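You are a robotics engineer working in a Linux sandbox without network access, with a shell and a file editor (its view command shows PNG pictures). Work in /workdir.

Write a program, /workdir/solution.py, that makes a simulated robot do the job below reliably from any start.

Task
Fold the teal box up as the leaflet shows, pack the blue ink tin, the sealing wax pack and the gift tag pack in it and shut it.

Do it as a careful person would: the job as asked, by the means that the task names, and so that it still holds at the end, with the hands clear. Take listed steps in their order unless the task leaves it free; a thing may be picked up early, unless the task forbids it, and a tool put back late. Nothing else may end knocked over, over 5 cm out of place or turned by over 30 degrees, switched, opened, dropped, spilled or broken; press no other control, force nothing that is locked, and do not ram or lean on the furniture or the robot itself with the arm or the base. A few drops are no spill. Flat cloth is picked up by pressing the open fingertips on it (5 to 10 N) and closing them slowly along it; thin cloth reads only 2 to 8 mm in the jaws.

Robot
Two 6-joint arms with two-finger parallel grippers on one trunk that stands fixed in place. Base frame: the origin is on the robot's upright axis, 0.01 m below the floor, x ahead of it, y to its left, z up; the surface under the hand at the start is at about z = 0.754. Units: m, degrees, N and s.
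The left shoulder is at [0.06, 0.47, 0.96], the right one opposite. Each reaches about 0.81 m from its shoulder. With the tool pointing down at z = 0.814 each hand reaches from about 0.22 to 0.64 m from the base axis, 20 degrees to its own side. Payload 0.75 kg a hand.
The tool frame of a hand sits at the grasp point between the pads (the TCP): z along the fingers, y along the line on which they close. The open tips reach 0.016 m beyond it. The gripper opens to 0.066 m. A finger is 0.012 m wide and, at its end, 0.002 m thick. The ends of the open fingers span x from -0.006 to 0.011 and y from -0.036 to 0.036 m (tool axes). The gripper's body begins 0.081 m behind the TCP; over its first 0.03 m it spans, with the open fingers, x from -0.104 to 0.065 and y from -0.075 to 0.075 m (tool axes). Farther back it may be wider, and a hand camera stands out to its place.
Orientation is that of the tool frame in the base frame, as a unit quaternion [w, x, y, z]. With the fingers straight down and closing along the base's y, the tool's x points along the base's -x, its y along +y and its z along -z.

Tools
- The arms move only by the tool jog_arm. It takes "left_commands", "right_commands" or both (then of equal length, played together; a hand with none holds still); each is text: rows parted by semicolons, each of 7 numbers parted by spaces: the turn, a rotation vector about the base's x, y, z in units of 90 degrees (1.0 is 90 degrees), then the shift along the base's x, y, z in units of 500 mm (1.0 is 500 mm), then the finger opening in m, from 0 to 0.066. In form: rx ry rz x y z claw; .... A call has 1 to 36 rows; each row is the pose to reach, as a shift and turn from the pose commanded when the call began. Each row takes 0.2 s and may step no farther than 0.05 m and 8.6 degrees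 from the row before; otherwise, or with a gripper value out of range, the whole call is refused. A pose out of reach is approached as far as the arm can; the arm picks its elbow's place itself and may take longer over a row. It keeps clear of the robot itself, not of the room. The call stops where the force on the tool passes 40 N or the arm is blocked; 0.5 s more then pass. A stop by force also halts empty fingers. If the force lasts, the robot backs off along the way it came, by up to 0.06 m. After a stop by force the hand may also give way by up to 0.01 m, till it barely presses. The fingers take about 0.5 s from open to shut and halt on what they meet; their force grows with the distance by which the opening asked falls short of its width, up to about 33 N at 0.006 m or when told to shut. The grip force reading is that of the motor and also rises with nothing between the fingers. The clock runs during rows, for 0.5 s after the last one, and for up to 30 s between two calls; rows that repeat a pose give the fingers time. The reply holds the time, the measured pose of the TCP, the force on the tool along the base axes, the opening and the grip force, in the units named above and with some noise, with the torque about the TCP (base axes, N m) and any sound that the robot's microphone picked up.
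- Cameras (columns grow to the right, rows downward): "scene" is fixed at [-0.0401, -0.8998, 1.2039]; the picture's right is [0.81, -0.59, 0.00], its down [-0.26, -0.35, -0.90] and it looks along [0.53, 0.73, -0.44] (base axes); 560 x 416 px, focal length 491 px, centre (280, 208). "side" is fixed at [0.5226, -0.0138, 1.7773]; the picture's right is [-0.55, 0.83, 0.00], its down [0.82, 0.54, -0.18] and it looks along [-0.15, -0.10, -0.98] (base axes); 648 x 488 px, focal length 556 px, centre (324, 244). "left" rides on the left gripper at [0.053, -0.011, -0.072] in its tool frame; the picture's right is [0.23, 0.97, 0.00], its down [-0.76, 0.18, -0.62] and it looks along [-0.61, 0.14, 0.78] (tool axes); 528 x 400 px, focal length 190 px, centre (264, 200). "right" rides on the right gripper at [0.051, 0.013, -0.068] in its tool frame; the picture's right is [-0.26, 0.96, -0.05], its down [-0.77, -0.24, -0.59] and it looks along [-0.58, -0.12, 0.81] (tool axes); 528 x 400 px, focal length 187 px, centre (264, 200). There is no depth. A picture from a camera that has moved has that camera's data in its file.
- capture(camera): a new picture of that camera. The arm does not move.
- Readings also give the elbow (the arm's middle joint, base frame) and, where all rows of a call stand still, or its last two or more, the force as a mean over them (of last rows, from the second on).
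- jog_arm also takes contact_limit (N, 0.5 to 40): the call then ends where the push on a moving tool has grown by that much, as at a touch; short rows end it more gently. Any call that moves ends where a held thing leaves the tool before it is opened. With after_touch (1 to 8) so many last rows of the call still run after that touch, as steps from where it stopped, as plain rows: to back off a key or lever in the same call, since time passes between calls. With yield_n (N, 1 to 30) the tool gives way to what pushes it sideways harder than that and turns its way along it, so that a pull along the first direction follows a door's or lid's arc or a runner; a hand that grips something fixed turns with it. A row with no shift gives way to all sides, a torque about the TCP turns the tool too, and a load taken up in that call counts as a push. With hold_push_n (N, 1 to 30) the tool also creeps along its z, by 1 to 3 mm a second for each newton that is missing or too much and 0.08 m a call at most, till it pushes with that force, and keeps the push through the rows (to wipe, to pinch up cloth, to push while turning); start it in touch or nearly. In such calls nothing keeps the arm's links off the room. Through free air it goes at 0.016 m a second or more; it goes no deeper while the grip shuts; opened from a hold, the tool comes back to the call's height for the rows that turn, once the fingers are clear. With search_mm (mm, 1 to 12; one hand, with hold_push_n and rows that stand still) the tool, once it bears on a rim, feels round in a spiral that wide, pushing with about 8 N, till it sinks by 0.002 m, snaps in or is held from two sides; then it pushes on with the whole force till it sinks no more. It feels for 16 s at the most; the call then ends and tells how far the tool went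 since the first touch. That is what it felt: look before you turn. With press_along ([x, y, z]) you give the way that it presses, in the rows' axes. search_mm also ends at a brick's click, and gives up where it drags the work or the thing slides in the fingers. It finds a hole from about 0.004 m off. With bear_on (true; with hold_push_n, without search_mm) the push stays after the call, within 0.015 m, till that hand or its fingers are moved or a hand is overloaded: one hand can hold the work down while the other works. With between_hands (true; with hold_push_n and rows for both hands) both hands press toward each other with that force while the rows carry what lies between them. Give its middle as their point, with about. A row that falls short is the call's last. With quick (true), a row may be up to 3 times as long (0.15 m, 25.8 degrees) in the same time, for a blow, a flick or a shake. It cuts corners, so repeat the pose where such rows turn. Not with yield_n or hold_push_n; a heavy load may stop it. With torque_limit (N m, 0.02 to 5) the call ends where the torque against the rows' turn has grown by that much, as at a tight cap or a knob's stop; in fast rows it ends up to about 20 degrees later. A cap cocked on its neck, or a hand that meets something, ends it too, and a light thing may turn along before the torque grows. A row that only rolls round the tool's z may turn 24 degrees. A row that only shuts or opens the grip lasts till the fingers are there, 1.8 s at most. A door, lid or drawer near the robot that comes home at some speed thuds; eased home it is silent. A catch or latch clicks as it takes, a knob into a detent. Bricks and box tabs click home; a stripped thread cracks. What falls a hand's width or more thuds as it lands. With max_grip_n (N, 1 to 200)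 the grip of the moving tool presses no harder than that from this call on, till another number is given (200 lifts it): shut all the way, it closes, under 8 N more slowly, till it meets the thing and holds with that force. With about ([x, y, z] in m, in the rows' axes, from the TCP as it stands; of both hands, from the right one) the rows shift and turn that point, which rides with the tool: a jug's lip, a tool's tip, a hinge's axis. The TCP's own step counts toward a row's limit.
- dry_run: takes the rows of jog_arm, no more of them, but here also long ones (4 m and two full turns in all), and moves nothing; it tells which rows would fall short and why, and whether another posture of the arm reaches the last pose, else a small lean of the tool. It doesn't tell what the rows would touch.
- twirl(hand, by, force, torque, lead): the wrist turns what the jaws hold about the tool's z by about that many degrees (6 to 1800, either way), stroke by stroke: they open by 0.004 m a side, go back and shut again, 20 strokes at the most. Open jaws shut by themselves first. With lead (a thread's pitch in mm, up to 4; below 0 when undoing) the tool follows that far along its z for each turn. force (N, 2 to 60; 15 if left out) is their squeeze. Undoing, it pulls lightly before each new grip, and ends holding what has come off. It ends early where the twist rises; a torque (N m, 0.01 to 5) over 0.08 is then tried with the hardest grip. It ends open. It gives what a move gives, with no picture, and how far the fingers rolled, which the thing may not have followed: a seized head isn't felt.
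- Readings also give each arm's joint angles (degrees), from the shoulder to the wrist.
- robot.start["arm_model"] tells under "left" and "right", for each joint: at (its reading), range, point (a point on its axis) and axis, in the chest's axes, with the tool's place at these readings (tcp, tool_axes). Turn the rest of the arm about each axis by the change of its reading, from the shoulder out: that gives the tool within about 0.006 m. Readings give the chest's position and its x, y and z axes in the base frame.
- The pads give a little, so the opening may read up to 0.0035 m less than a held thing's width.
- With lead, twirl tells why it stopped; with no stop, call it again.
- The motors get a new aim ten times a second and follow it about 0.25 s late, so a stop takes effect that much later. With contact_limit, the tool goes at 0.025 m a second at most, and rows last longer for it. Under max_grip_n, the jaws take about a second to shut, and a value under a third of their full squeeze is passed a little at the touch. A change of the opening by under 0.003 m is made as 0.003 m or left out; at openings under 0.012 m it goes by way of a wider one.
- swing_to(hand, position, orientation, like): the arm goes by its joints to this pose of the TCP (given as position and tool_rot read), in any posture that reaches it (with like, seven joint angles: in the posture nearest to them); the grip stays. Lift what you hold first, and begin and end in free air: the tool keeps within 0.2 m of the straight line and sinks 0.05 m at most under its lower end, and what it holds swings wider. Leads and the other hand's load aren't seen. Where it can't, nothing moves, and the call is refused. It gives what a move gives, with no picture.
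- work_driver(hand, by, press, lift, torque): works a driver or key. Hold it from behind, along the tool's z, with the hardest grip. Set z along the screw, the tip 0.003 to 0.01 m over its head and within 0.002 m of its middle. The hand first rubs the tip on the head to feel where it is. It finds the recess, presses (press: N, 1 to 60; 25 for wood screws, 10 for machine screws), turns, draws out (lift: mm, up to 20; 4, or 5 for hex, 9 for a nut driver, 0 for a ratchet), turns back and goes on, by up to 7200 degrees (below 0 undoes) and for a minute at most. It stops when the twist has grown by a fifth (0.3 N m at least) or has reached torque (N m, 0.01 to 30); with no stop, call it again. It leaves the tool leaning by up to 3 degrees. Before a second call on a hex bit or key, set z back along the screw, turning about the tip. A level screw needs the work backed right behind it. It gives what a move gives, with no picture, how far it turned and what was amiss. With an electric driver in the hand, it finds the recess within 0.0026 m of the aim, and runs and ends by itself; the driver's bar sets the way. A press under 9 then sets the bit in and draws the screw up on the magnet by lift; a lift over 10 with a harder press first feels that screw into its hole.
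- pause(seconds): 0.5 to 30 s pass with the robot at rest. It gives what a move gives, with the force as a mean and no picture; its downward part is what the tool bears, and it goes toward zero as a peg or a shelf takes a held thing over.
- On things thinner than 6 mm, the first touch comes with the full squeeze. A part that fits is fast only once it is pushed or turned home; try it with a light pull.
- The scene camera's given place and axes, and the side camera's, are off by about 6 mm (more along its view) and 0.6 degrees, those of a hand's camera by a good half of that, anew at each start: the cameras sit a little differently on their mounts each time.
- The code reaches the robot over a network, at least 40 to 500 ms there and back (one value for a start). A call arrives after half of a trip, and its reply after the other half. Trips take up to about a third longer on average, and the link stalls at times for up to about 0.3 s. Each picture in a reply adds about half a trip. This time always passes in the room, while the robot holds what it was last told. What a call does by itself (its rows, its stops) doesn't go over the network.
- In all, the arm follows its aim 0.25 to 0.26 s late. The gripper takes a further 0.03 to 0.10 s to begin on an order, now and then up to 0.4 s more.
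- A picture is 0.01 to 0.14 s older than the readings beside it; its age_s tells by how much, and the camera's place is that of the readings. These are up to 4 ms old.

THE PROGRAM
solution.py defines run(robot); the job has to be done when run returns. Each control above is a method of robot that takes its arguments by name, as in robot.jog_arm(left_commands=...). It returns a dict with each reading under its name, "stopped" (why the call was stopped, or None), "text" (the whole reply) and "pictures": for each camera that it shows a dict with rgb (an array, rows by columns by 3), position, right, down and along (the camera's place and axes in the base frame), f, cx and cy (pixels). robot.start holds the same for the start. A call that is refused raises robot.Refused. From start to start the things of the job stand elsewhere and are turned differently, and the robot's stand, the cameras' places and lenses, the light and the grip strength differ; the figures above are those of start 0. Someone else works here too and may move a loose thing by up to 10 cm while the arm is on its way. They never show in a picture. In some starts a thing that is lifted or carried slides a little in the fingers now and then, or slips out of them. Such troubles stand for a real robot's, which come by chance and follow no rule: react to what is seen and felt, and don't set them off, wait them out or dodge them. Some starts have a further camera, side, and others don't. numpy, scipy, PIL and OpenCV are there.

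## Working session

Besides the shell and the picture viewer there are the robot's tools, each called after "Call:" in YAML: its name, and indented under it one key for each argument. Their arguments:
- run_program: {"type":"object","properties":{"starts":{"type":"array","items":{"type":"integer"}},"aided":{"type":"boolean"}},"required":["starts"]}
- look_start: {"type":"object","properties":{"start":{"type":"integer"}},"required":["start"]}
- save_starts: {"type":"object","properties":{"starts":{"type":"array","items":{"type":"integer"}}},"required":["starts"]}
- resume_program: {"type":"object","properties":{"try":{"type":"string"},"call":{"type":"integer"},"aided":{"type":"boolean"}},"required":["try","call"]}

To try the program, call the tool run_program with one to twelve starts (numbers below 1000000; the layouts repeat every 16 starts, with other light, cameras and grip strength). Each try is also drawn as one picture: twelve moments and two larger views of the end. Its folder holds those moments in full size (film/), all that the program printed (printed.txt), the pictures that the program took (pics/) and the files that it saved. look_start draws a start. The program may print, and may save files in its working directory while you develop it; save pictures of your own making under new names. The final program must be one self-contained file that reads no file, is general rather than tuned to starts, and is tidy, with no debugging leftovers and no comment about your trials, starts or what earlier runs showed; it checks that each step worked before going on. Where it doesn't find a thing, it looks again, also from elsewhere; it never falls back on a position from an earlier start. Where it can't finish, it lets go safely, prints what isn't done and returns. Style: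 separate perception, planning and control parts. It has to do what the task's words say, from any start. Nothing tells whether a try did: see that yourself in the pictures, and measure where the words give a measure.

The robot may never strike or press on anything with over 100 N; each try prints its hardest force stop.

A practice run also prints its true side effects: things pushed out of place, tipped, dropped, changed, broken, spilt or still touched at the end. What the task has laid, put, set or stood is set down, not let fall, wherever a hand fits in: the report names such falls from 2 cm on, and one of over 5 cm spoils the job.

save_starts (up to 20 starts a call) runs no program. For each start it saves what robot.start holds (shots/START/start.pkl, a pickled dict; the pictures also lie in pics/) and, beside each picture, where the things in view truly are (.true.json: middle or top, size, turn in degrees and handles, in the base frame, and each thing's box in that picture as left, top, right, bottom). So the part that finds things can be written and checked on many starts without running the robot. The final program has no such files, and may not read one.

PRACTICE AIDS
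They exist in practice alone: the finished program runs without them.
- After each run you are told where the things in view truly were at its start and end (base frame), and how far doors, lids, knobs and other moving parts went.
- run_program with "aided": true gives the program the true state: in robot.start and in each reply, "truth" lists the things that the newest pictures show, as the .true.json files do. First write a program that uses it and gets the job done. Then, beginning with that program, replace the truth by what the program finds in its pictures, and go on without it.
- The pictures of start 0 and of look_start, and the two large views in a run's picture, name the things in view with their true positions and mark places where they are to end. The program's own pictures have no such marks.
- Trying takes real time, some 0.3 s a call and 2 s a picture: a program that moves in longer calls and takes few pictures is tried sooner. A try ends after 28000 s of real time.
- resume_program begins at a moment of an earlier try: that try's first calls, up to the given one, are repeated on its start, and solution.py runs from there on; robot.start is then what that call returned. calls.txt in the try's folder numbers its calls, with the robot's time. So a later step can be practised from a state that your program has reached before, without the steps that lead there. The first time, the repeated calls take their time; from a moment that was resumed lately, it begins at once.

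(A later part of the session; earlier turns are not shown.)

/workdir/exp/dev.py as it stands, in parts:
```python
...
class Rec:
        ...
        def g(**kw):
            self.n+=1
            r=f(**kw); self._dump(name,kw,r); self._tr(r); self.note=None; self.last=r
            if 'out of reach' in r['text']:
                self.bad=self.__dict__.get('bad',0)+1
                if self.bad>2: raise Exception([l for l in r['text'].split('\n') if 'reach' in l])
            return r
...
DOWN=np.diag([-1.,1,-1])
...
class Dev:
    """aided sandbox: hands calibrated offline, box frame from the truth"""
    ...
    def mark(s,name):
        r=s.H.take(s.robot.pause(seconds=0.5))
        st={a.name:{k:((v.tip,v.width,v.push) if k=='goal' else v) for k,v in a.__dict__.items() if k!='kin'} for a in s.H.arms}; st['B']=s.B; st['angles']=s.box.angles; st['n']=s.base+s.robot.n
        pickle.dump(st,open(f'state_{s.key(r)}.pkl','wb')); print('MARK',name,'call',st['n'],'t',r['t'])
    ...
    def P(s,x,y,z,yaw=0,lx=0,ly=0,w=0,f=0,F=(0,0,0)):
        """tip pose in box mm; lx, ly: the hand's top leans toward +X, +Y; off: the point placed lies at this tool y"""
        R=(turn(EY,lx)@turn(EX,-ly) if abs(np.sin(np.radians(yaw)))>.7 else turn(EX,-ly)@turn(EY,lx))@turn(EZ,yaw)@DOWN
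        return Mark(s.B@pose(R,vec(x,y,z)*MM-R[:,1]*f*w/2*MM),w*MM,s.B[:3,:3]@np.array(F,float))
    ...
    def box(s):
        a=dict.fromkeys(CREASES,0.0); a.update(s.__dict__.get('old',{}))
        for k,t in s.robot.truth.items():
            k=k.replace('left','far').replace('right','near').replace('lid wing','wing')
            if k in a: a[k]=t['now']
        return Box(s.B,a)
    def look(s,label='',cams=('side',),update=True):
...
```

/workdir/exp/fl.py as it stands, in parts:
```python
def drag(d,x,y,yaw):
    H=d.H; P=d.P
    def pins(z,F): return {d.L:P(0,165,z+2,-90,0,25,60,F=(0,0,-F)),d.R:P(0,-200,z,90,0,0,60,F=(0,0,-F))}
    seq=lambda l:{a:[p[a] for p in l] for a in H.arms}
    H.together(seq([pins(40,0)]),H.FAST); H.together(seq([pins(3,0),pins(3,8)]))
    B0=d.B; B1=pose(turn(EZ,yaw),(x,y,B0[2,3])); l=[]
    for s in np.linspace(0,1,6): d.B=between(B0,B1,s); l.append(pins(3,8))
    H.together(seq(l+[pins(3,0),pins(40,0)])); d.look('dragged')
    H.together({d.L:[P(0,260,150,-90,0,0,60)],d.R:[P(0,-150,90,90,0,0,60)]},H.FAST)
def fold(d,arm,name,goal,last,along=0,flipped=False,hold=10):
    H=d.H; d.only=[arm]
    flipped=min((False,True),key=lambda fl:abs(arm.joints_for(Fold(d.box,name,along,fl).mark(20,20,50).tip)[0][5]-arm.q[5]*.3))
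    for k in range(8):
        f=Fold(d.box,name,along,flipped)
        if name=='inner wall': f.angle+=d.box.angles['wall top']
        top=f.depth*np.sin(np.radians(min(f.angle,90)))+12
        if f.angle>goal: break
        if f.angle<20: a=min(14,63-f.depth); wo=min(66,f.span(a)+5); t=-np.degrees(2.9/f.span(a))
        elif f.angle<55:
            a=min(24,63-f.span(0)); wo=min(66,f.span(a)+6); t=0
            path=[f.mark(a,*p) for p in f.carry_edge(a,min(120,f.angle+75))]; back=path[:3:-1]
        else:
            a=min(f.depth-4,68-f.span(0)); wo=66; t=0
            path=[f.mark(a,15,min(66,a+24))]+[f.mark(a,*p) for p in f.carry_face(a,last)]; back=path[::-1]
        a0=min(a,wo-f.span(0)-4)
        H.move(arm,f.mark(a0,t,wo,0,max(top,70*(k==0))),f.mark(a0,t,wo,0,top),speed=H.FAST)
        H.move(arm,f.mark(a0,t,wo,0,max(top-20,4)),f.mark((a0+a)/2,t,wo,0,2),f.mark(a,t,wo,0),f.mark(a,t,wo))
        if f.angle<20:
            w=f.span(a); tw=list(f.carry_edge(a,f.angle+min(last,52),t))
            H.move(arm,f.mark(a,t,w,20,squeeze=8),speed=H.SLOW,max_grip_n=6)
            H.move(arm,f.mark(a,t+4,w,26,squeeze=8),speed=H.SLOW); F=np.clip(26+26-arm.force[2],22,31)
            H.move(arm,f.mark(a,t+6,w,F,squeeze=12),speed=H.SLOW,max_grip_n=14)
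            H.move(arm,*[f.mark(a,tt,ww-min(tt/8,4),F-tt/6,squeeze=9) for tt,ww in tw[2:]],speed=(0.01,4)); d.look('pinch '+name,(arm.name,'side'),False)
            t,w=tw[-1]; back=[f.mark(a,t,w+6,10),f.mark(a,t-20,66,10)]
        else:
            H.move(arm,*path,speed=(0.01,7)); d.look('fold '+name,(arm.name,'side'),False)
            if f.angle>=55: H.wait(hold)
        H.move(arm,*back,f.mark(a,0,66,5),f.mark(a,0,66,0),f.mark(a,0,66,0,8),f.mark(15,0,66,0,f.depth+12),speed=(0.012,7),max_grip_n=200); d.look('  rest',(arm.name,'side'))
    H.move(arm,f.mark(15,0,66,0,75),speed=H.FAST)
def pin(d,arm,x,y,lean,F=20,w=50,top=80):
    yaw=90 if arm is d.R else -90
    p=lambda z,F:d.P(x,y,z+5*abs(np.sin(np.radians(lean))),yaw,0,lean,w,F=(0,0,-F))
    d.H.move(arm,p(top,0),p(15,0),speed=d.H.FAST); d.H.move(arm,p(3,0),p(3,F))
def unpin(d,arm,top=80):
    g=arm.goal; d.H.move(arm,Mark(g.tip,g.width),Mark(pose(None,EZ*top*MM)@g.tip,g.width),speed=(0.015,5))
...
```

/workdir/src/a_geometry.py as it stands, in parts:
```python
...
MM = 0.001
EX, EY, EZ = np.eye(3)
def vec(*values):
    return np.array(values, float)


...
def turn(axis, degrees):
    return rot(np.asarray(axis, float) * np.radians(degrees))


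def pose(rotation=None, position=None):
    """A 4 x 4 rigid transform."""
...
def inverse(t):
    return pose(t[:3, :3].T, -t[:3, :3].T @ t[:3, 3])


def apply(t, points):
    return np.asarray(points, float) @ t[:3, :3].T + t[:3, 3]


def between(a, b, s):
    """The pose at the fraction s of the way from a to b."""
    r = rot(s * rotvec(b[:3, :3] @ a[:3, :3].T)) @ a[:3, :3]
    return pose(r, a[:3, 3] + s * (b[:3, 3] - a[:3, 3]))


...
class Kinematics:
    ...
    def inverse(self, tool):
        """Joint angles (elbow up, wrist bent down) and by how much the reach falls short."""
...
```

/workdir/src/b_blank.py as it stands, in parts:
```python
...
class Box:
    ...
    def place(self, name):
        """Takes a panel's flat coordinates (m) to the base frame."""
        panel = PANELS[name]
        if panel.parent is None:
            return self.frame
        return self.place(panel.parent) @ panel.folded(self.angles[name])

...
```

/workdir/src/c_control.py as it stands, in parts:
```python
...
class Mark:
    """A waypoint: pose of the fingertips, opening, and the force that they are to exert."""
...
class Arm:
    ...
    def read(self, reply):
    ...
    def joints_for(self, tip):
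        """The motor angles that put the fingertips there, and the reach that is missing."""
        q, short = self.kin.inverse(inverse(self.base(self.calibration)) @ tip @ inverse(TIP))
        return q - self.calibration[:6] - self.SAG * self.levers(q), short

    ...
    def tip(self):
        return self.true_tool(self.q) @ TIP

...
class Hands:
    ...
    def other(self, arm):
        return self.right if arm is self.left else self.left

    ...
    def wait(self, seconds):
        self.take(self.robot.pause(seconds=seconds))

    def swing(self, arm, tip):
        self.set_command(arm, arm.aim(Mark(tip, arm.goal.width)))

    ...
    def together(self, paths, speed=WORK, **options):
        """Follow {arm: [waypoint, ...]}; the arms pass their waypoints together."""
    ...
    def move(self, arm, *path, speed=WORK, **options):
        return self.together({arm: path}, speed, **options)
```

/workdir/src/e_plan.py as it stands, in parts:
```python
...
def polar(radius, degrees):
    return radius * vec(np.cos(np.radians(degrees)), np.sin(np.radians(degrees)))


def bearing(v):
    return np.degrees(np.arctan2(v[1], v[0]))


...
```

View /workdir/tmp/m.png

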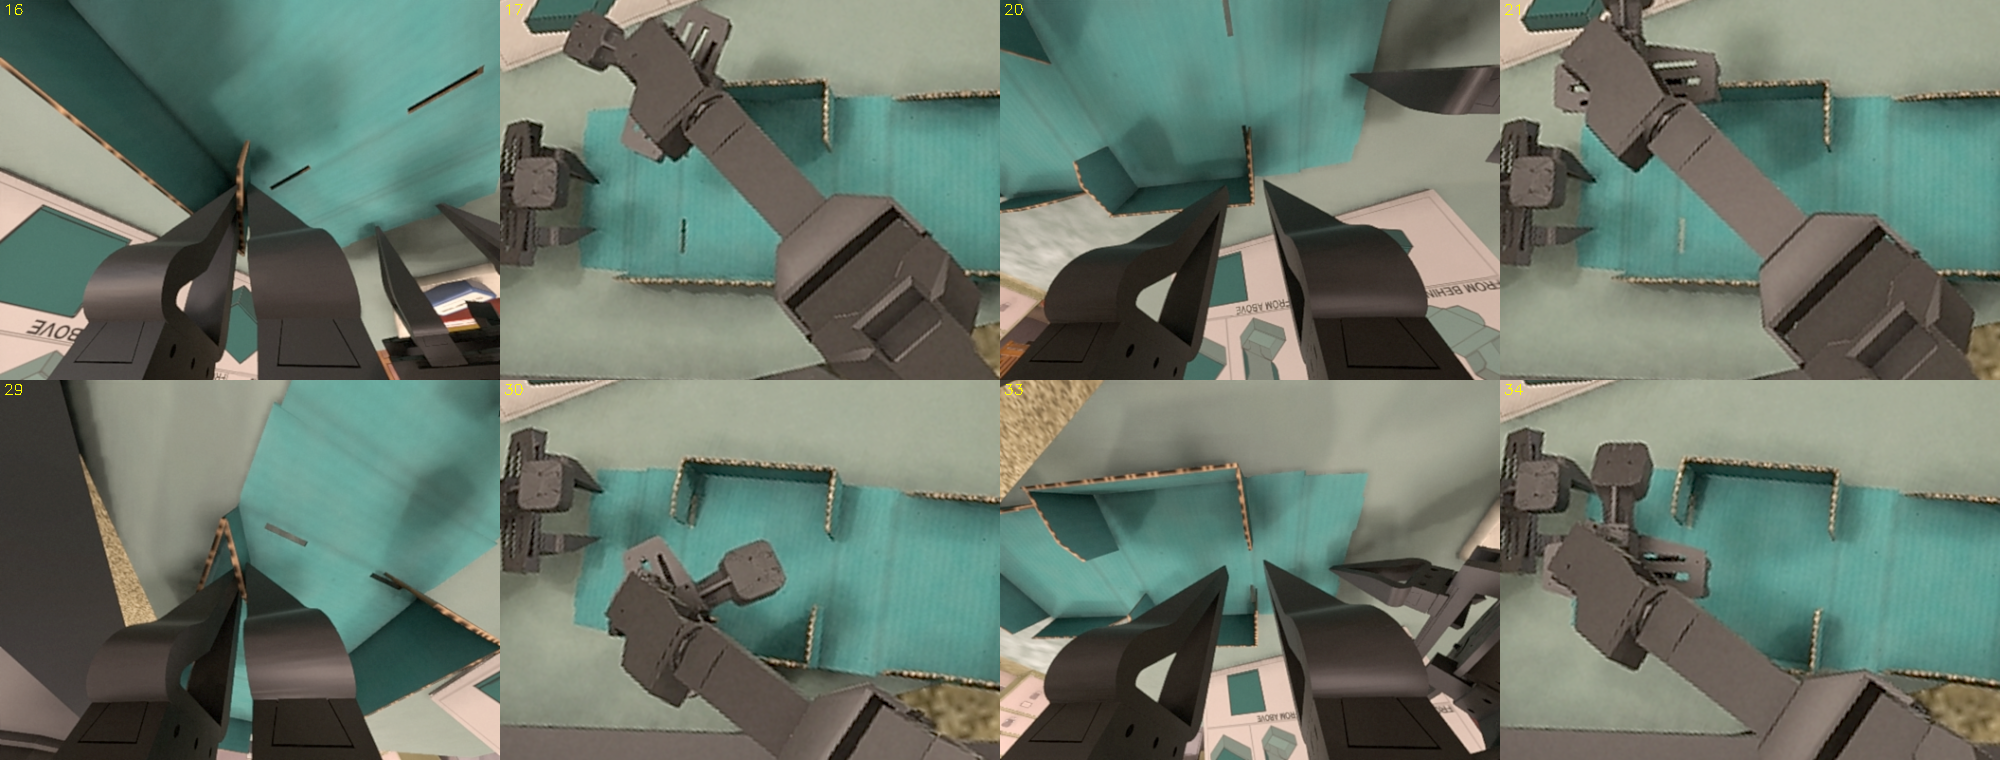

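```bash
cd /workdir
cat >> exp/fl.py <<'E'
def front(d,arm,other,r=35,zo=30):
    H=d.H; d.only=[arm]; b=d.box; rho0=b.angles['wall top']+b.angles['inner wall']; phi0=b.angles['front wall']
    def spot(phi,rho): return vec(81.6,1.5)+polar(52.9,phi)+polar(6.8,phi+rho/2)+polar(r,phi+rho)+polar(1.5,phi+rho-90)
    def M(p,tau,w,sq=0,fl=None):
        m=p+polar(w/2,-tau); k=d.P(0,m[0],m[1],180*(flip if fl is None else fl),0,tau,w); k.width-=sq*MM; return k
    flip=min((0,1),key=lambda fl:abs(arm.joints_for(M(vec(80,40),20,30,0,fl).tip)[0][5]))
    p0=spot(phi0,rho0)+vec(20,0)
    H.swing(arm,M(p0+vec(0,60),40,10).tip); H.move(arm,M(p0+vec(0,60),40,10),M(p0,40,10),speed=H.FAST)
    H.move(arm,M(spot(phi0,rho0)+vec(3,0),40,20),M(spot(phi0+5,80),40,30)); d.look('touch',(arm.name,'scene','side'),False)
    for phi in (20,35,50,65,80,93):
        H.move(arm,M(spot(phi-7,80),40,66),M(spot(phi,80),40,66)); d.look('phi %d'%phi,(arm.name,'side') if phi in (50,93) else (),False)
    q=vec(82.5,zo)
    def N(rho):
        p=spot(92,rho); return M(p,max(0,-bearing(q-p)),np.linalg.norm(q-p))
    H.move(arm,N(80)); d.look('outer',(arm.name,'side'),False)
    unpin(d,other); H.move(other,d.P(0,-120,90,-90,0,-25,10),speed=H.FAST); d.look('unpinned',(),False)
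    for rho in (95,110,125,137):
        H.move(arm,N(rho-7),N(rho)); d.look('rho %d'%rho,(arm.name,'side') if rho==137 else (),False)
    for w,z in ((26,zo-4),(18,zo-6),(12,zo-7),(10,zo-7)):
        H.move(arm,M(vec(82.8-w,z),0,w,10*(w==10))); d.look('w %d'%w,(arm.name,other.name,'side') if w==10 else (),False)
    H.move(arm,M(vec(63,zo-7),0,30),M(vec(63,80),0,30)); d.look('rest',(arm.name,other.name,'scene','side'))
E
sed -i 's/def pin(d,arm,x,y,lean,F=20,w=50,top=80):/def pin(d,arm,x,y,lean,F=20,w=50,top=80,yaw=None):/; s/^    yaw=90 if arm is d.R else -90$/    yaw=yaw or (90 if arm is d.R else -90)/' exp/fl.py
sed -i 's/    d.H.move(arm,p(top,0),p(15,0),speed=d.H.FAST)/    d.H.swing(arm,p(top,0).tip); d.H.move(arm,p(top,0),p(15,0),speed=d.H.FAST)/' exp/fl.py
cat > exp/e16.py <<'E'
def run(robot):
    d=Dev(robot); H=d.H; R=d.R; L=d.L; P=d.P
    d.look(); H.swing(R,P(0,-200,90,90).tip); H.swing(L,P(0,165,80,-90,0,25,60).tip)
    drag(d,0.32,-0.125,0)
    H.swing(R,P(0,150,100,0).tip)
    fold(d,R,'inner wall',50,168); d.mark('F1')
    pin(d,R,0,-15,-28,F=20,w=10,yaw=-90); d.look(); d.mark('pinned')
    front(d,L,R); d.mark('front')
E
./mk e16
```

```text
(no output)
```

Call:
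resume_program:
  try: "032_start1"
  call: 375
  aided: true

```text
start 1: the program crashed; ended at 638 s after 9 calls; force stops 0; side effects: none; picture: runs/033_start1/film.png
truly, at the start (base frame, m): teal box middle [0.333, -0.059, 0.753], turned -173.0 degrees; blue ink tin middle [0.344, 0.212, 0.765], turned 32.0 degrees; teal box inside top [0.333, -0.061, 0.755], turned -173.0 degrees; sealing wax pack middle [0.328, 0.29, 0.766], turned -6.0 degrees; gift tag pack middle [0.337, 0.364, 0.764], turned 171.0 degrees; teal box front wall middle [0.32, 0.048, 0.753], turned to -0.0 degrees (shut 90.0, open 0.0); teal box wall top middle [0.317, 0.078, 0.753], turned to -0.0 degrees (shut 90.0, open 0.0); teal box left front ear middle [0.44, 0.062, 0.753], turned to -0.0 degrees (shut 90.0, open 0.0); teal box inner wall middle [0.313, 0.107, 0.753], turned to -0.0 degrees (shut 90.0, open 0.0); teal box left side middle [0.453, -0.045, 0.753], turned to 0.0 degrees (shut 90.0, open 0.0); teal box right front ear middle [0.201, 0.033, 0.753], turned to -0.0 degrees (shut 90.0, open 0.0); teal box right side middle [0.213, -0.073, 0.753], turned to 0.0 degrees (shut 90.0, open 0.0); teal box back wall middle [0.346, -0.167, 0.753], turned to -0.0 degrees (shut 90.0, open 0.0); teal box left back ear middle [0.465, -0.152, 0.753], turned to 0.0 degrees (shut 90.0, open 0.0); teal box right back ear middle [0.226, -0.18, 0.753], turned to 0.0 degrees (shut 90.0, open 0.0); picking tray middle [0.342, 0.292, 0.758], turned -7.0 degrees
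truly, at the end (base frame, m): teal box middle [0.333, -0.133, 0.753], turned 177.0 degrees; blue ink tin middle [0.344, 0.212, 0.765], turned 32.0 degrees; teal box inside top [0.333, -0.134, 0.755], turned 177.0 degrees; sealing wax pack middle [0.328, 0.29, 0.766], turned -6.0 degrees; gift tag pack middle [0.337, 0.364, 0.764], turned 171.0 degrees; teal box back wall middle [0.328, -0.241, 0.753], turned to -0.0 degrees (shut 90.0, open 0.0); teal box left back ear middle [0.396, -0.214, 0.782], turned to 89.7 degrees (shut 90.0, open 0.0); teal box right back ear middle [0.26, -0.206, 0.784], turned to 91.8 degrees (shut 90.0, open 0.0); teal box lid middle [0.322, -0.344, 0.753], turned to 0.0 degrees (shut 90.0, open 0.0); teal box right lid wing middle [0.235, -0.343, 0.774], turned to 94.8 degrees (shut 90.0, open 0.0); teal box left lid wing middle [0.409, -0.351, 0.774], turned to 97.4 degrees (shut 90.0, open 0.0); teal box lid flap middle [0.319, -0.419, 0.775], turned to 92.2 degrees (shut 90.0, open 0.0); teal box inner wall middle [0.341, 0.035, 0.753], turned to 0.0 degrees (shut 90.0, open 0.0); teal box left side middle [0.429, -0.137, 0.78], turned to 85.1 degrees (shut 90.0, open 0.0); teal box right side middle [0.235, -0.128, 0.78], turned to 80.8 degrees (shut 90.0, open 0.0); teal box wall top middle [0.34, 0.005, 0.753], turned to -0.0 degrees (shut 90.0, open 0.0)
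truly, parts that move: teal box front wall turns from 90 (shut) to 0 (open) degrees: -0 at the start, -1.8 to 4 on the way, -0 at the end; teal box wall top turns from 90 (shut) to 0 (open) degrees: -0 at the start, -0.1 to 1.7 on the way, -0 at the end; teal box left front ear turns from 90 (shut) to 0 (open) degrees: -0 at the start, -7.3 to 146 on the way, 86.6 at the end; teal box inner wall turns from 90 (shut) to 0 (open) degrees: -0 at the start, -0 to 1.8 on the way, 0 at the end; teal box left side turns from 90 (shut) to 0 (open) degrees: 0 at the start, 0 to 89.1 on the way, 85.1 at the end; teal box right front ear turns from 90 (shut) to 0 (open) degrees: -0 at the start, -2.3 to 146 on the way, 86.6 at the end; teal box right side turns from 90 (shut) to 0 (open) degrees: 0 at the start, 0 to 88.6 on the way, 80.8 at the end; teal box back wall turns from 90 (shut) to 0 (open) degrees: -0 at the start, -1.7 to 0.1 on the way, -0 at the end
376  LS=85 RS=81 LFE=87 RFE=87 LBE=90 RBE=92 | box -0 1 -0.0  | l e 1 2 -8 w50 g0 F -0 0 -5 | r e 0 -0 -1 w25 g0 F 3 5 -2
382 dragged LW=97 RW=95 FL=92 | box 13 -8 -2.9  | l e -1 -1 1 w60 g0 F 0 0 -4 | r e 0 -0 -1 w60 g0 F -0 1 -5
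Traceback (most recent call last):
  File "solution.py", line 622, in run
    H.swing(R,P(0,150,100,0).tip)
    ~~~~~~~^^^^^^^^^^^^^^^^^^^^^^
  File "solution.py", line 322, in swing
    self.set_command(arm, arm.aim(Mark(tip, arm.goal.width)))
    ~~~~~~~~~~~~~~~~^^^^^^^^^^^^^^^^^^^^^^^^^^^^^^^^^^^^^^^^^
  File "solution.py", line 327, in set_command
    self.take(self.robot.swing_to(hand=arm.name, position=command[:3, 3].tolist(),
              ~~~~~~~~~~~~~~~~~~~^^^^^^^^^^^^^^^^^^^^^^^^^^^^^^^^^^^^^^^^^^^^^^^^^
  File "solution.py", line 472, in g
    r=f(**kw); self._dump(name,kw,r); self._tr(r); self.note=None; self.last=r
Refused: it found no way there; nothing moved
```

```bash
cd /workdir && python3 - <<'E'
s=open('exp/fl.py').read()
a=s.index('def drag'); b=s.index('def fold')
s=s[:a]+'''def drag(d,x,y,yaw):
    H=d.H; P=d.P
    def pins(z,F): return {d.L:P(0,165,z+2,-90,0,25,60,F=(0,0,-F)),d.R:P(0,-200,z,90,0,0,60,F=(0,0,-F))}
    seq=lambda l:{a:[p[a] for p in l] for a in H.arms}
    H.together(seq([pins(40,0)]),H.FAST); H.together(seq([pins(3,0),pins(3,6)]))
    B0=d.B; B1=pose(turn(EZ,yaw),(x,y,B0[2,3])); l=[]; want={a:(B1@inverse(B0)@a.tip)[:3,3] for a in H.arms}
    for s in np.linspace(0,1,6): d.B=between(B0,B1,s); l.append(pins(3,6))
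    H.together(seq(l))
    for k in range(2):
        e={a:(want[a]-a.tip[:3,3])*[1,1,0] for a in H.arms}; print('miss',[v[:2]*1000 for v in e.values()])
        H.together({a:[Mark(pose(None,e[a])@a.goal.tip,a.goal.width,a.goal.push)] for a in H.arms})
    H.together({a:[Mark(a.tip,a.goal.width,a.goal.push),Mark(a.tip,a.goal.width),Mark(pose(None,EZ*.04)@a.tip,a.goal.width)] for a in H.arms}); d.look('dragged')
    H.together({d.L:[P(0,330,150,-90,0,0,60)],d.R:[P(0,-150,90,90,0,0,60)]},H.FAST)
'''+s[b:]
open('exp/fl.py','w').write(s)
E
./mk e16
```

```text
(no output)
```

Call:
resume_program:
  try: "032_start1"
  call: 375
  aided: true

```text
start 1: the program ran to its end; ended at 781 s after 119 calls; force stops 0; side effects: none; picture: runs/034_start1/film.png
truly, at the start (base frame, m): teal box middle [0.333, -0.059, 0.753], turned -173.0 degrees; blue ink tin middle [0.344, 0.212, 0.765], turned 32.0 degrees; teal box inside top [0.333, -0.061, 0.755], turned -173.0 degrees; sealing wax pack middle [0.328, 0.29, 0.766], turned -6.0 degrees; gift tag pack middle [0.337, 0.364, 0.764], turned 171.0 degrees; teal box front wall middle [0.32, 0.048, 0.753], turned to -0.0 degrees (shut 90.0, open 0.0); teal box wall top middle [0.317, 0.078, 0.753], turned to -0.0 degrees (shut 90.0, open 0.0); teal box left front ear middle [0.44, 0.062, 0.753], turned to -0.0 degrees (shut 90.0, open 0.0); teal box inner wall middle [0.313, 0.107, 0.753], turned to -0.0 degrees (shut 90.0, open 0.0); teal box left side middle [0.453, -0.045, 0.753], turned to 0.0 degrees (shut 90.0, open 0.0); teal box right front ear middle [0.201, 0.033, 0.753], turned to -0.0 degrees (shut 90.0, open 0.0); teal box right side middle [0.213, -0.073, 0.753], turned to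 0.0 degrees (shut 90.0, open 0.0); teal box back wall middle [0.346, -0.167, 0.753], turned to -0.0 degrees (shut 90.0, open 0.0); teal box left back ear middle [0.465, -0.152, 0.753], turned to 0.0 degrees (shut 90.0, open 0.0); teal box right back ear middle [0.226, -0.18, 0.753], turned to 0.0 degrees (shut 90.0, open 0.0); picking tray middle [0.342, 0.292, 0.758], turned -7.0 degrees
truly, at the end (base frame, m): teal box middle [0.33, -0.185, 0.753], turned -178.0 degrees; blue ink tin middle [0.344, 0.212, 0.765], turned 32.0 degrees; teal box inside top [0.33, -0.187, 0.755], turned -178.0 degrees; sealing wax pack middle [0.328, 0.29, 0.766], turned -6.0 degrees; gift tag pack middle [0.337, 0.364, 0.764], turned 171.0 degrees; teal box inner wall middle [0.325, -0.039, 0.779], turned to 76.6 degrees (shut 90.0, open 0.0); teal box right front ear middle [0.258, -0.108, 0.784], turned to 85.9 degrees (shut 90.0, open 0.0); teal box front wall middle [0.326, -0.077, 0.753], turned to 0.0 degrees (shut 90.0, open 0.0); teal box wall top middle [0.325, -0.047, 0.753], turned to 2.0 degrees (shut 90.0, open 0.0); teal box back wall middle [0.334, -0.293, 0.753], turned to 0.0 degrees (shut 90.0, open 0.0); teal box left front ear middle [0.394, -0.103, 0.782], turned to 85.9 degrees (shut 90.0, open 0.0); teal box right back ear middle [0.264, -0.266, 0.784], turned to 90.8 degrees (shut 90.0, open 0.0); teal box left back ear middle [0.4, -0.262, 0.782], turned to 88.7 degrees (shut 90.0, open 0.0); teal box lid middle [0.338, -0.396, 0.753], turned to -0.0 degrees (shut 90.0, open 0.0); teal box right lid wing middle [0.25, -0.403, 0.774], turned to 94.8 degrees (shut 90.0, open 0.0); teal box left lid wing middle [0.425, -0.397, 0.774], turned to 97.4 degrees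 (shut 90.0, open 0.0)
truly, parts that move: teal box front wall turns from 90 (shut) to 0 (open) degrees: -0 at the start, -1.2 to 4.4 on the way, 0 at the end; teal box wall top turns from 90 (shut) to 0 (open) degrees: -0 at the start, -2.2 to 10.5 on the way, 2 at the end; teal box left front ear turns from 90 (shut) to 0 (open) degrees: -0 at the start, -0 to 86.6 on the way, 85.9 at the end; teal box inner wall turns from 90 (shut) to 0 (open) degrees: -0 at the start, -0 to 148.9 on the way, 76.6 at the end; teal box left side turns from 90 (shut) to 0 (open) degrees: 0 at the start, 0 to 85.2 on the way, 85.1 at the end; teal box right front ear turns from 90 (shut) to 0 (open) degrees: -0 at the start, -0 to 86.7 on the way, 85.9 at the end; teal box right side turns from 90 (shut) to 0 (open) degrees: 0 at the start, 0 to 80.9 on the way, 80.7 at the end; teal box back wall turns from 90 (shut) to 0 (open) degrees: -0 at the start, -0 to 0.1 on the way, 0 at the end
376  LS=85 RS=81 LFE=87 RFE=87 LBE=90 RBE=92 | box -0 1 -0.0  | l e 1 2 -8 w50 g0 F -0 0 -5 | r e 0 -0 -1 w25 g0 F 3 5 -2
miss [array([-5.8, -2.1]), array([-2.3,  4.4])]
miss [array([-4.3, -3.2]), array([-0.9,  0.3])]
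385 dragged LW=97 RW=95 FL=92 | box 12 -6 -2.9  | l e 2 1 2 w60 g0 F 1 -1 -3 | r e 1 -1 -0 w60 g0 F 0 -0 -3
395 pinch inner wall IW=6 | box 0 -6 1.7  | r e -3 -1 -3 w48 g0 F 3 9 14
398   rest  | box -0 -9 1.2  | r e 1 1 2 w64 g0 F 3 7 -2
406 pinch inner wall  | box -0 -4 0.7  | r e -3 -1 -3 w44 g0 F 4 8 13
409   rest  | box 0 -5 0.7  | r e -0 1 2 w66 g0 F 0 2 -4
417 pinch inner wall WT=8 IW=42 | box 1 -9 1.4  | r e -4 2 -1 w48 g14 F 3 9 15
420   rest WT=-0 IW=17 | box 1 -13 1.1  | r e -1 1 0 w66 g0 F 0 1 -4
428 pinch inner wall WT=6 IW=54 | box -1 -9 1.7  | r e -4 2 -1 w44 g12 F 4 9 15
431   rest WT=-0 IW=24 | box -1 -12 1.5  | r e 0 2 1 w66 g0 F 0 1 -3
436 fold inner wall IW=71 | box 0 -14 1.1  | r e -5 4 2 w42 g13 F -2 1 25
439   rest IW=35 | box -0 -14 1.0  | r e 1 1 1 w66 g0 F 0 1 -4
444 fold inner wall WT=10 IW=100 | box -0 0 -0.0  | r e -1 2 -1 w34 g0 F 2 1 21
447   rest WT=2 IW=52 | box -2 -2 -0.6  | r e 3 -0 0 w66 g0 F 0 1 -4
MARK F1 call 449 t 734.2
453   | box 0 0 -0.0  | r e 1 0 0 w10 g0 F 0 -0 24
MARK pinned call 454 t 741.4
460 touch FW=4 WT=6 IW=78 | box 0 0 -0.0  | l e 2 2 -1 w30 g0 F -3 7 2
461 phi 20 FW=-0 WT=1 IW=55 | box 0 0 -0.0  | l e 1 0 1 w66 g0 F 0 -0 -4
462 phi 35 IW=52 | box 0 0 -0.0  | l e 0 -1 0 w66 g0 F -2 6 2
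465 phi 50 FW=2 WT=5 IW=76 | box 0 0 -0.0  | l e 3 2 -1 w66 g0 F -5 9 2
466 phi 65 FW=4 WT=9 IW=100 | box 0 0 -0.0  | l e 6 4 -0 w66 g1 F -3 10 3
467 phi 80 IW=131 | box 0 0 -0.0  | l e 7 3 0 w66 g0 F -3 9 4
470 phi 93 IW=149 | box 0 0 -0.0  | l e 5 1 2 w66 g0 F -4 10 3
473 outer FW=-0 WT=2 IW=77 | box 0 0 -0.0  | l e 1 -1 1 w55 g0 F -4 6 2
475 unpinned  | box 0 0 -0.0  | l e 1 -1 1 w55 g0 F -4 6 2
476 rho 95  | box 0 0 -0.0  | l e 0 -0 0 w52 g0 F -4 10 2
477 rho 110  | box 0 0 -0.0  | l e 0 -0 1 w46 g0 F -5 12 2
478 rho 125  | box 0 0 -0.0  | l e -4 8 6 w40 g0 F -4 10 2
481 rho 137  | box -0 0 0.0  | l e -15 34 -2 w35 g0 F 2 -2 1
482 w 26  | box -0 0 0.0  | l e -18 41 -6 w26 g0 F -3 10 1
483 w 18  | box -0 0 0.0  | l e -15 36 -5 w18 g0 F 1 -3 -0
484 w 12  | box -0 0 0.0  | l e -14 34 -8 w12 g0 F 2 -6 -1
488 w 10  | box -0 0 0.0  | l e -13 34 -5 w0 g24 F -4 9 1
493 rest  | box -0 0 -0.0  | l e -12 34 -1 w30 g0 F 3 -8 -2
MARK front call 494 t 780.8
```

```bash
cd /workdir
python3 - <<'E'
s=open('exp/fl.py').read()
s=s[:s.index('def front')]+'''def slide(d,arm,side,x,y,yaw):
    H=d.H; d.only=[arm]; s=1 if side=='far' else -1
    p=apply(d.box.place(side+' side'),vec(s*126,0,1.5)*MM); T=pose(d.B[:3,:3]@turn(EZ,90 if arm is d.R else -90)@DOWN,p); up=pose(None,EZ*.05)
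    H.swing(arm,up@T); H.move(arm,Mark(up@T,.03),Mark(T,.03),speed=H.FAST); H.move(arm,Mark(T,0))
    T=pose(turn(EZ,yaw),(x,y,d.B[2,3]))@inverse(d.B)@T
    H.move(arm,Mark(T,0),Mark(T,.03),Mark(up@T,.03)); d.B=pose(turn(EZ,yaw),(x,y,d.B[2,3])); d.look('slid')
def lift(d,arm,pre=12,tau=20):
    H=d.H; d.only=[arm]
    def M(p,tau,F=0,w=60,fl=None):
        m=p-polar(w/2,-tau); return d.P(0,m[0],m[1],180*(flip if fl is None else fl),0,tau,w,F=(0,0,-F))
    flip=min((0,1),key=lambda fl:abs(arm.joints_for(M(vec(80,40),20,0,60,fl).tip)[0][5]))
    H.swing(arm,M(vec(202,70),tau).tip); H.move(arm,M(vec(202,70),tau),M(vec(202,10),tau),speed=H.FAST)
    H.move(arm,M(vec(202,.7),tau),M(vec(202,.7),tau,2),M(vec(192-pre,.7),tau,2)); d.look('push',(arm.name,'side'),False)
    A=lambda phi,t:M(vec(81.6,.7)+polar(110-pre-phi*.06,phi),t)
    for phi in (5,10,20,30,45,60,75,90):
        H.move(arm,A(phi,tau+phi*.15)); d.look('phi %d'%phi,(arm.name,'side') if phi in (20,90) else (),False)
    H.wait(8); H.move(arm,*[A(p,33) for p in (80,65,50,40)],M(vec(200,62),33),M(vec(215,120),33)); d.look('rest',(arm.name,'scene','side'))
def front(d,arm,other,r=33,zo=30):
    H=d.H; d.only=[arm]; b=d.box; phi0=b.angles['front wall']
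    def spot(phi,rho,r=r): return vec(81.6,1.5)+polar(52.9,phi)+polar(6.8,phi+min(rho,90))+polar(r,phi+rho)+polar(1.5,phi+rho-90)
    def M(p,tau,w,sq=0,fl=None):
        m=p+polar(w/2,-tau); k=d.P(0,m[0],m[1],180*(flip if fl is None else fl),0,tau,w); k.width-=sq*MM; return k
    flip=min((0,1),key=lambda fl:abs(arm.joints_for(M(vec(80,40),20,30,0,fl).tip)[0][5]))
    E=lambda phi:spot(phi,0,50.5)-polar(50.5-r,max(phi,68))+vec(2,0)
    p0=E(phi0)+vec(15,0)
    H.move(arm,M(p0+vec(20,50),45,10),M(p0,45,10),speed=H.FAST)
    H.move(arm,*[M(E(p),45,10) for p in np.linspace(phi0,90,6)]); d.look('up',(arm.name,'scene','side'),False)
    for rho in (15,30,45,60,75):
        H.move(arm,M(spot(91,rho),42,66)); d.look('rho %d'%rho,(arm.name,'side') if rho in (45,) else (),False)
    q=vec(82.5,zo)
    def N(rho):
        p=spot(91,rho); return M(p,max(0,-bearing(q-p)),np.linalg.norm(q-p))
    H.move(arm,N(80)); d.look('outer',(arm.name,other.name,'side'),False)
    unpin(d,other); H.move(other,d.P(0,-120,90,-90,0,-25,10),speed=H.FAST); d.look('unpinned',(),False)
    for rho in (95,110,125,137):
        H.move(arm,N(rho-7),N(rho)); d.look('rho %d'%rho,(arm.name,'side') if rho==137 else (),False)
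    for w,z in ((26,zo-4),(18,zo-6),(12,zo-7),(10,zo-7)):
        H.move(arm,M(vec(82.8-w,z),0,w,10*(w==10))); d.look('w %d'%w,(arm.name,other.name,'side') if w==10 else (),False)
    H.move(arm,M(vec(63,zo-7),0,30),M(vec(63,80),0,30)); d.look('rest',(arm.name,other.name,'scene','side'))
'''
open('exp/fl.py','w').write(s)
E
cat > exp/e16.py <<'E'
def run(robot):
    d=Dev(robot); H=d.H; R=d.R; L=d.L; P=d.P
    d.look(); H.swing(L,P(0,330,150,0,0,0,60).tip)
    slide(d,R,'far',0.33,-0.115,0)
    pin(d,R,0,-15,-28,F=22,w=10,yaw=-90); d.look(); d.mark('pinned')
    lift(d,L); d.mark('lifted')
    if d.box.angles['front wall']>30: front(d,L,R); d.mark('front')
E
./mk e16
```

```text
(no output)
```

Call:
resume_program:
  try: "032_start1"
  call: 375
  aided: true

```text
start 1: the program ran to its end; ended at 680 s after 35 calls; force stops 0; side effects: order box is still touched; picture: runs/035_start1/film.png
truly, at the start (base frame, m): teal box middle [0.333, -0.059, 0.753], turned -173.0 degrees; blue ink tin middle [0.344, 0.212, 0.765], turned 32.0 degrees; teal box inside top [0.333, -0.061, 0.755], turned -173.0 degrees; sealing wax pack middle [0.328, 0.29, 0.766], turned -6.0 degrees; gift tag pack middle [0.337, 0.364, 0.764], turned 171.0 degrees; teal box front wall middle [0.32, 0.048, 0.753], turned to -0.0 degrees (shut 90.0, open 0.0); teal box wall top middle [0.317, 0.078, 0.753], turned to -0.0 degrees (shut 90.0, open 0.0); teal box left front ear middle [0.44, 0.062, 0.753], turned to -0.0 degrees (shut 90.0, open 0.0); teal box inner wall middle [0.313, 0.107, 0.753], turned to -0.0 degrees (shut 90.0, open 0.0); teal box left side middle [0.453, -0.045, 0.753], turned to 0.0 degrees (shut 90.0, open 0.0); teal box right front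 ear middle [0.201, 0.033, 0.753], turned to -0.0 degrees (shut 90.0, open 0.0); teal box right side middle [0.213, -0.073, 0.753], turned to 0.0 degrees (shut 90.0, open 0.0); teal box back wall middle [0.346, -0.167, 0.753], turned to -0.0 degrees (shut 90.0, open 0.0); teal box left back ear middle [0.465, -0.152, 0.753], turned to 0.0 degrees (shut 90.0, open 0.0); teal box right back ear middle [0.226, -0.18, 0.753], turned to 0.0 degrees (shut 90.0, open 0.0); picking tray middle [0.342, 0.292, 0.758], turned -7.0 degrees
truly, at the end (base frame, m): teal box middle [0.335, -0.121, 0.753], turned 180.0 degrees; blue ink tin middle [0.344, 0.212, 0.765], turned 32.0 degrees; teal box inside top [0.335, -0.123, 0.755], turned 180.0 degrees; sealing wax pack middle [0.328, 0.29, 0.766], turned -6.0 degrees; gift tag pack middle [0.337, 0.364, 0.764], turned 171.0 degrees; teal box back wall middle [0.334, -0.229, 0.753], turned to 0.0 degrees (shut 90.0, open 0.0); teal box left back ear middle [0.401, -0.2, 0.782], turned to 89.7 degrees (shut 90.0, open 0.0); teal box right back ear middle [0.265, -0.198, 0.784], turned to 91.8 degrees (shut 90.0, open 0.0); teal box left side middle [0.431, -0.121, 0.78], turned to 85.4 degrees (shut 90.0, open 0.0); teal box right side middle [0.236, -0.12, 0.78], turned to 80.8 degrees (shut 90.0, open 0.0); teal box left front ear middle [0.402, -0.041, 0.782], turned to 86.6 degrees (shut 90.0, open 0.0); teal box right front ear middle [0.266, -0.041, 0.784], turned to 86.6 degrees (shut 90.0, open 0.0); teal box front wall middle [0.335, -0.013, 0.753], turned to 0.0 degrees (shut 90.0, open 0.0); teal box inner wall middle [0.336, 0.047, 0.753], turned to 0.1 degrees (shut 90.0, open 0.0); teal box wall top middle [0.335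, 0.017, 0.753], turned to -0.0 degrees (shut 90.0, open 0.0); teal box lid middle [0.334, -0.332, 0.753], turned to -0.0 degrees (shut 90.0, open 0.0)
truly, parts that move: teal box front wall turns from 90 (shut) to 0 (open) degrees: -0 at the start, -0 to 3.1 on the way, 0 at the end; teal box wall top turns from 90 (shut) to 0 (open) degrees: -0 at the start, -0.1 to 2 on the way, -0 at the end; teal box left front ear turns from 90 (shut) to 0 (open) degrees: -0 at the start, -0 to 86.6 on the way, 86.6 at the end; teal box inner wall turns from 90 (shut) to 0 (open) degrees: -0 at the start, -0 to 1.7 on the way, 0.1 at the end; teal box left side turns from 90 (shut) to 0 (open) degrees: 0 at the start, 0 to 89 on the way, 85.4 at the end; teal box right front ear turns from 90 (shut) to 0 (open) degrees: -0 at the start, -0 to 86.7 on the way, 86.6 at the end; teal box right side turns from 90 (shut) to 0 (open) degrees: 0 at the start, 0 to 80.9 on the way, 80.8 at the end; teal box back wall turns from 90 (shut) to 0 (open) degrees: -0 at the start, -0 to -0 on the way, 0 at the end
376  LS=85 RS=81 LFE=87 RFE=87 LBE=90 RBE=92 | box -0 1 -0.0  | l e 1 2 -8 w50 g0 F -0 0 -5 | r e 0 -0 -1 w25 g0 F 3 5 -2
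382 slid  | box 4 -6 -0.3  | r e 2 -0 1 w30 g0 F 1 1 -3
386   | box 1 0 0.2  | r e -0 -0 0 w10 g0 F -1 0 24
MARK pinned call 387 t 646.1
392 push  | box -1 -0 -0.2  | l e 3 10 -1 w61 g3 F -7 16 13
393 phi 5  | box -1 -0 -0.2  | l e 3 11 -8 w61 g3 F 5 0 -5
394 phi 10 FW=3 WT=2 IW=2 | box -0 -0 -0.2  | l e 3 12 -8 w61 g4 F 3 1 -4
397 phi 20 FW=0 WT=-0 IW=0 | box 0 -0 -0.2  | l e 6 5 -1 w60 g0 F -0 -1 -3
398 phi 30  | box 0 -0 -0.2  | l e 0 -1 0 w60 g0 F -0 -0 -4
399 phi 45  | box 0 -0 -0.2  | l e 1 -1 0 w60 g0 F -0 -1 -4
400 phi 60  | box 0 -0 -0.2  | l e -0 0 -0 w60 g0 F -4 6 1
401 phi 75  | box 0 -0 -0.2  | l e -0 -0 -0 w60 g0 F -4 7 0
404 phi 90  | box 0 -0 -0.2  | l e -1 -1 0 w60 g0 F -4 7 0
409 rest  | box 0 -0 -0.2  | l e 1 -1 1 w60 g0 F 1 -0 -4
MARK lifted call 410 t 680.3
```

```bash
cd /workdir && python3 - <<'E'
s=open('exp/fl.py').read()
a=s.index('def lift'); b=s.index('def front')
s=s[:a]+'''def rock(d,arm,side,y,hy,ang,hold=5):
    H=d.H; d.only=[arm]; s=1 if side=='far' else -1
    p=apply(d.box.place(side+' side'),vec(s*126,y,1.5)*MM); T=pose(d.B[:3,:3]@turn(EZ,90 if arm is d.R else -90)@DOWN,p); up=pose(None,EZ*.05)
    H.swing(arm,up@T); H.move(arm,Mark(up@T,.03),Mark(T,.03),speed=H.FAST); H.move(arm,Mark(T,0))
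    C=d.B@pose(None,vec(0,hy,1.5)*MM)
    def A(a): return Mark(pose(turn(d.B[:3,0],-a*.5)@T[:3,:3],apply(C@pose(turn(EX,-a))@inverse(C),p)),0)
    H.move(arm,*[A(a) for a in np.linspace(0,ang,6)]); d.look('rocked',(arm.name,'scene','side'),False); H.wait(hold)
    H.move(arm,*[A(a) for a in np.linspace(ang,0,6)]); d.look('down',(),False)
    H.move(arm,Mark(T,.03),Mark(up@T,.03)); d.look('rest')
'''+s[b:]
s=s.replace("H.move(arm,M(p0+vec(20,50),45,10),M(p0,45,10),speed=H.FAST)","H.swing(arm,M(p0+vec(20,60),35,10).tip); H.move(arm,M(p0+vec(20,60),35,10),M(p0,35,10),speed=H.FAST)")
s=s.replace("*[M(E(p),45,10) for p in np.linspace(phi0,90,6)]","*[M(E(p),min(45,35+(p-phi0)/2),10) for p in np.linspace(phi0,90,8)]").replace("E=lambda phi:spot(phi,0,50.5)-polar(50.5-r,max(phi,68))+vec(2,0)","E=lambda phi:spot(phi,0,47)-polar(47-r,max(phi,68))+vec(2,0)")
s=s.replace("""    H.move(arm,*[A(a) for a in np.linspace(ang,0,6)]); d.look('down',(),False)
""","""    H.move(arm,*[A(a) for a in np.linspace(ang,ang*.45,4)]); o=H.other(arm); g=o.goal; H.move(o,Mark(g.tip,g.width),Mark(pose(None,EZ*.03)@g.tip,g.width),Mark(pose(None,vec(0,.1,.1))@g.tip,g.width),speed=(.015,5))
    H.move(arm,*[A(a) for a in np.linspace(ang*.45,0,4)]); d.look('down',(),False)
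""")
open('exp/fl.py','w').write(s)
E
cat > exp/e16.py <<'E'
def run(robot):
    d=Dev(robot); H=d.H; R=d.R; L=d.L; P=d.P
    d.look(); unpin(d,R); pin(d,L,0,112,25,F=18); d.look(); rock(d,R,'far',-25,81.6,44)
    pin(d,R,0,-15,-28,F=22,w=10,yaw=-90); d.look(); d.mark('pinned')
    if d.box.angles['front wall']>12: front(d,L,R); d.mark('front')
E
./mk e16
```

```text
(no output)
```

Call:
resume_program:
  try: "035_start1"
  call: 387
  aided: true

```text
start 1: the program ran to its end; ended at 731 s after 62 calls; force stops 0; side effects: none; picture: runs/036_start1/film.png
truly, at the start (base frame, m): teal box middle [0.333, -0.059, 0.753], turned -173.0 degrees; blue ink tin middle [0.344, 0.212, 0.765], turned 32.0 degrees; teal box inside top [0.333, -0.061, 0.755], turned -173.0 degrees; sealing wax pack middle [0.328, 0.29, 0.766], turned -6.0 degrees; gift tag pack middle [0.337, 0.364, 0.764], turned 171.0 degrees; teal box front wall middle [0.32, 0.048, 0.753], turned to -0.0 degrees (shut 90.0, open 0.0); teal box wall top middle [0.317, 0.078, 0.753], turned to -0.0 degrees (shut 90.0, open 0.0); teal box left front ear middle [0.44, 0.062, 0.753], turned to -0.0 degrees (shut 90.0, open 0.0); teal box inner wall middle [0.313, 0.107, 0.753], turned to -0.0 degrees (shut 90.0, open 0.0); teal box left side middle [0.453, -0.045, 0.753], turned to 0.0 degrees (shut 90.0, open 0.0); teal box right front ear middle [0.201, 0.033, 0.753], turned to -0.0 degrees (shut 90.0, open 0.0); teal box right side middle [0.213, -0.073, 0.753], turned to 0.0 degrees (shut 90.0, open 0.0); teal box back wall middle [0.346, -0.167, 0.753], turned to -0.0 degrees (shut 90.0, open 0.0); teal box left back ear middle [0.465, -0.152, 0.753], turned to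 0.0 degrees (shut 90.0, open 0.0); teal box right back ear middle [0.226, -0.18, 0.753], turned to 0.0 degrees (shut 90.0, open 0.0); picking tray middle [0.342, 0.292, 0.758], turned -7.0 degrees
truly, at the end (base frame, m): teal box middle [0.332, -0.121, 0.753], turned 180.0 degrees; blue ink tin middle [0.344, 0.212, 0.765], turned 32.0 degrees; teal box inside top [0.332, -0.123, 0.755], turned 180.0 degrees; sealing wax pack middle [0.328, 0.29, 0.766], turned -6.0 degrees; gift tag pack middle [0.337, 0.364, 0.764], turned 171.0 degrees; teal box inner wall middle [0.333, -0.029, 0.815], turned to 65.6 degrees (shut 90.0, open 0.0); teal box wall top middle [0.333, -0.007, 0.799], turned to 31.1 degrees (shut 90.0, open 0.0); teal box front wall middle [0.333, -0.023, 0.774], turned to 52.5 degrees (shut 90.0, open 0.0); teal box left front ear middle [0.399, -0.041, 0.782], turned to 86.7 degrees (shut 90.0, open 0.0); teal box right front ear middle [0.263, -0.041, 0.784], turned to 86.7 degrees (shut 90.0, open 0.0); teal box back wall middle [0.332, -0.229, 0.753], turned to -0.0 degrees (shut 90.0, open 0.0); teal box left back ear middle [0.399, -0.2, 0.782], turned to 89.2 degrees (shut 90.0, open 0.0); teal box right back ear middle [0.263, -0.198, 0.784], turned to 91.3 degrees (shut 90.0, open 0.0); teal box lid middle [0.332, -0.332, 0.753], turned to 0.0 degrees (shut 90.0, open 0.0); teal box left side middle [0.428, -0.121, 0.78], turned to 85.5 degrees (shut 90.0, open 0.0); teal box left lid wing middle [0.419, -0.336, 0.774], turned to 97.4 degrees (shut 90.0, open 0.0)
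truly, parts that move: teal box front wall turns from 90 (shut) to 0 (open) degrees: -0 at the start, -0 to 91.7 on the way, 52.5 at the end; teal box wall top turns from 90 (shut) to 0 (open) degrees: -0 at the start, -0.1 to 58.7 on the way, 31.1 at the end; teal box left front ear turns from 90 (shut) to 0 (open) degrees: -0 at the start, -0 to 108.4 on the way, 86.7 at the end; teal box inner wall turns from 90 (shut) to 0 (open) degrees: -0 at the start, -0 to 120.9 on the way, 65.6 at the end; teal box left side turns from 90 (shut) to 0 (open) degrees: 0 at the start, 0 to 90 on the way, 85.5 at the end; teal box right front ear turns from 90 (shut) to 0 (open) degrees: -0 at the start, -0 to 99.1 on the way, 86.7 at the end; teal box right side turns from 90 (shut) to 0 (open) degrees: 0 at the start, 0 to 87.7 on the way, 87.7 at the end; teal box back wall turns from 90 (shut) to 0 (open) degrees: -0 at the start, -2.4 to 2.4 on the way, -0 at the end
388  LS=85 RS=81 LFE=87 RFE=87 LBE=90 RBE=92 | box 0 0 0.0  | l e 0 2 -1 w50 g0 F 5 -6 -0 | r e -0 -0 0 w10 g0 F -1 1 24
393   | box 0 0 0.0  | l e -1 1 -0 w50 g0 F 0 2 26 | r e 1 0 1 w10 g0 F -1 1 -4
400 rocked LS=88 FW=42 BW=-2 LW=97 | box 0 21 0.1 tilt 42 | r e -1 -6 -4 w2 g33 F -12 -15 -2
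404 down LS=90 FW=21 | box 2 1 0.4 tilt 4 | r e -0 1 4 w2 g32 F 6 6 -1
406 rest LS=86 BW=0 | box 2 1 0.4  | r e 1 0 1 w30 g0 F 0 1 -4
410   | box 0 0 -0.0  | r e -4 -2 0 w9 g0 F -6 -4 28
MARK pinned call 411 t 691.4
417 up LFE=89 FW=83 WT=7 IW=6 | box 0 0 -0.0  | l e 3 2 -1 w10 g0 F -4 7 2
418 rho 15 LFE=91 RFE=91 FW=90 WT=9 | box 0 0 -0.0  | l e 3 1 1 w66 g0 F -4 8 3
419 rho 30 LFE=105 RFE=97 WT=14 IW=12 | box 0 0 -0.0  | l e 8 3 1 w66 g0 F -3 9 3
422 rho 45 LFE=108 RFE=99 WT=26 | box 0 0 -0.0  | l e 8 4 3 w66 g0 F -3 9 4
423 rho 60 WT=40 | box 0 0 -0.0  | l e 8 2 4 w66 g0 F -3 9 6
424 rho 75 WT=44 IW=24 | box -0 -0 0.0  | l e 8 2 5 w66 g0 F -5 10 8
428 outer IW=28 | box -0 -0 0.0  | l e 9 1 6 w52 g0 F -5 10 6
430 unpinned LFE=105 WT=46 | box -0 -1 0.0  | l e 8 -0 6 w53 g1 F -2 7 5
431 rho 95 LFE=102 WT=50 IW=34 | box -1 -4 0.0  | l e 8 -4 10 w47 g2 F -1 6 6
432 rho 110 RS=84 LFE=96 WT=57 IW=38 | box -1 -3 0.0  | l e 7 -4 11 w42 g3 F -2 6 7
433 rho 125 RFE=96 WT=52 IW=58 | box -1 -3 0.0  | l e 7 -4 12 w37 g1 F -4 7 8
436 rho 137 LFE=91 RFE=91 FW=89 WT=51 IW=77 | box -1 -4 0.2  | l e 7 -3 11 w30 g6 F -3 8 7
437 w 26 LFE=89 RFE=89 IW=89 | box -1 -6 -0.2  | l e 5 -5 11 w28 g2 F 0 2 5
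438 w 18 RS=86 IW=104 | box -3 -5 -0.3  | l e 3 -5 10 w19 g13 F 7 -13 2
439 w 12 WT=53 IW=112 | box -4 -2 -0.1  | l e 2 -3 11 w14 g13 F 3 -5 0
443 w 10 LS=88 RS=88 FW=90 WT=59 IW=121 | box -4 -4 -0.3 tilt 1 | l e 3 -3 10 w8 g22 F 5 -11 3
448 rest LS=86 LFE=87 RFE=87 FW=52 WT=31 IW=66 | box -5 -2 -0.5  | l e 1 0 1 w29 g2 F -0 -2 -4
MARK front call 449 t 730.9
```

```bash
cd /workdir && W=500 SPAN=0.16 DY=0.05 ./py show.py last 4 right,left,scene -12:
```

```text
(no output)
```

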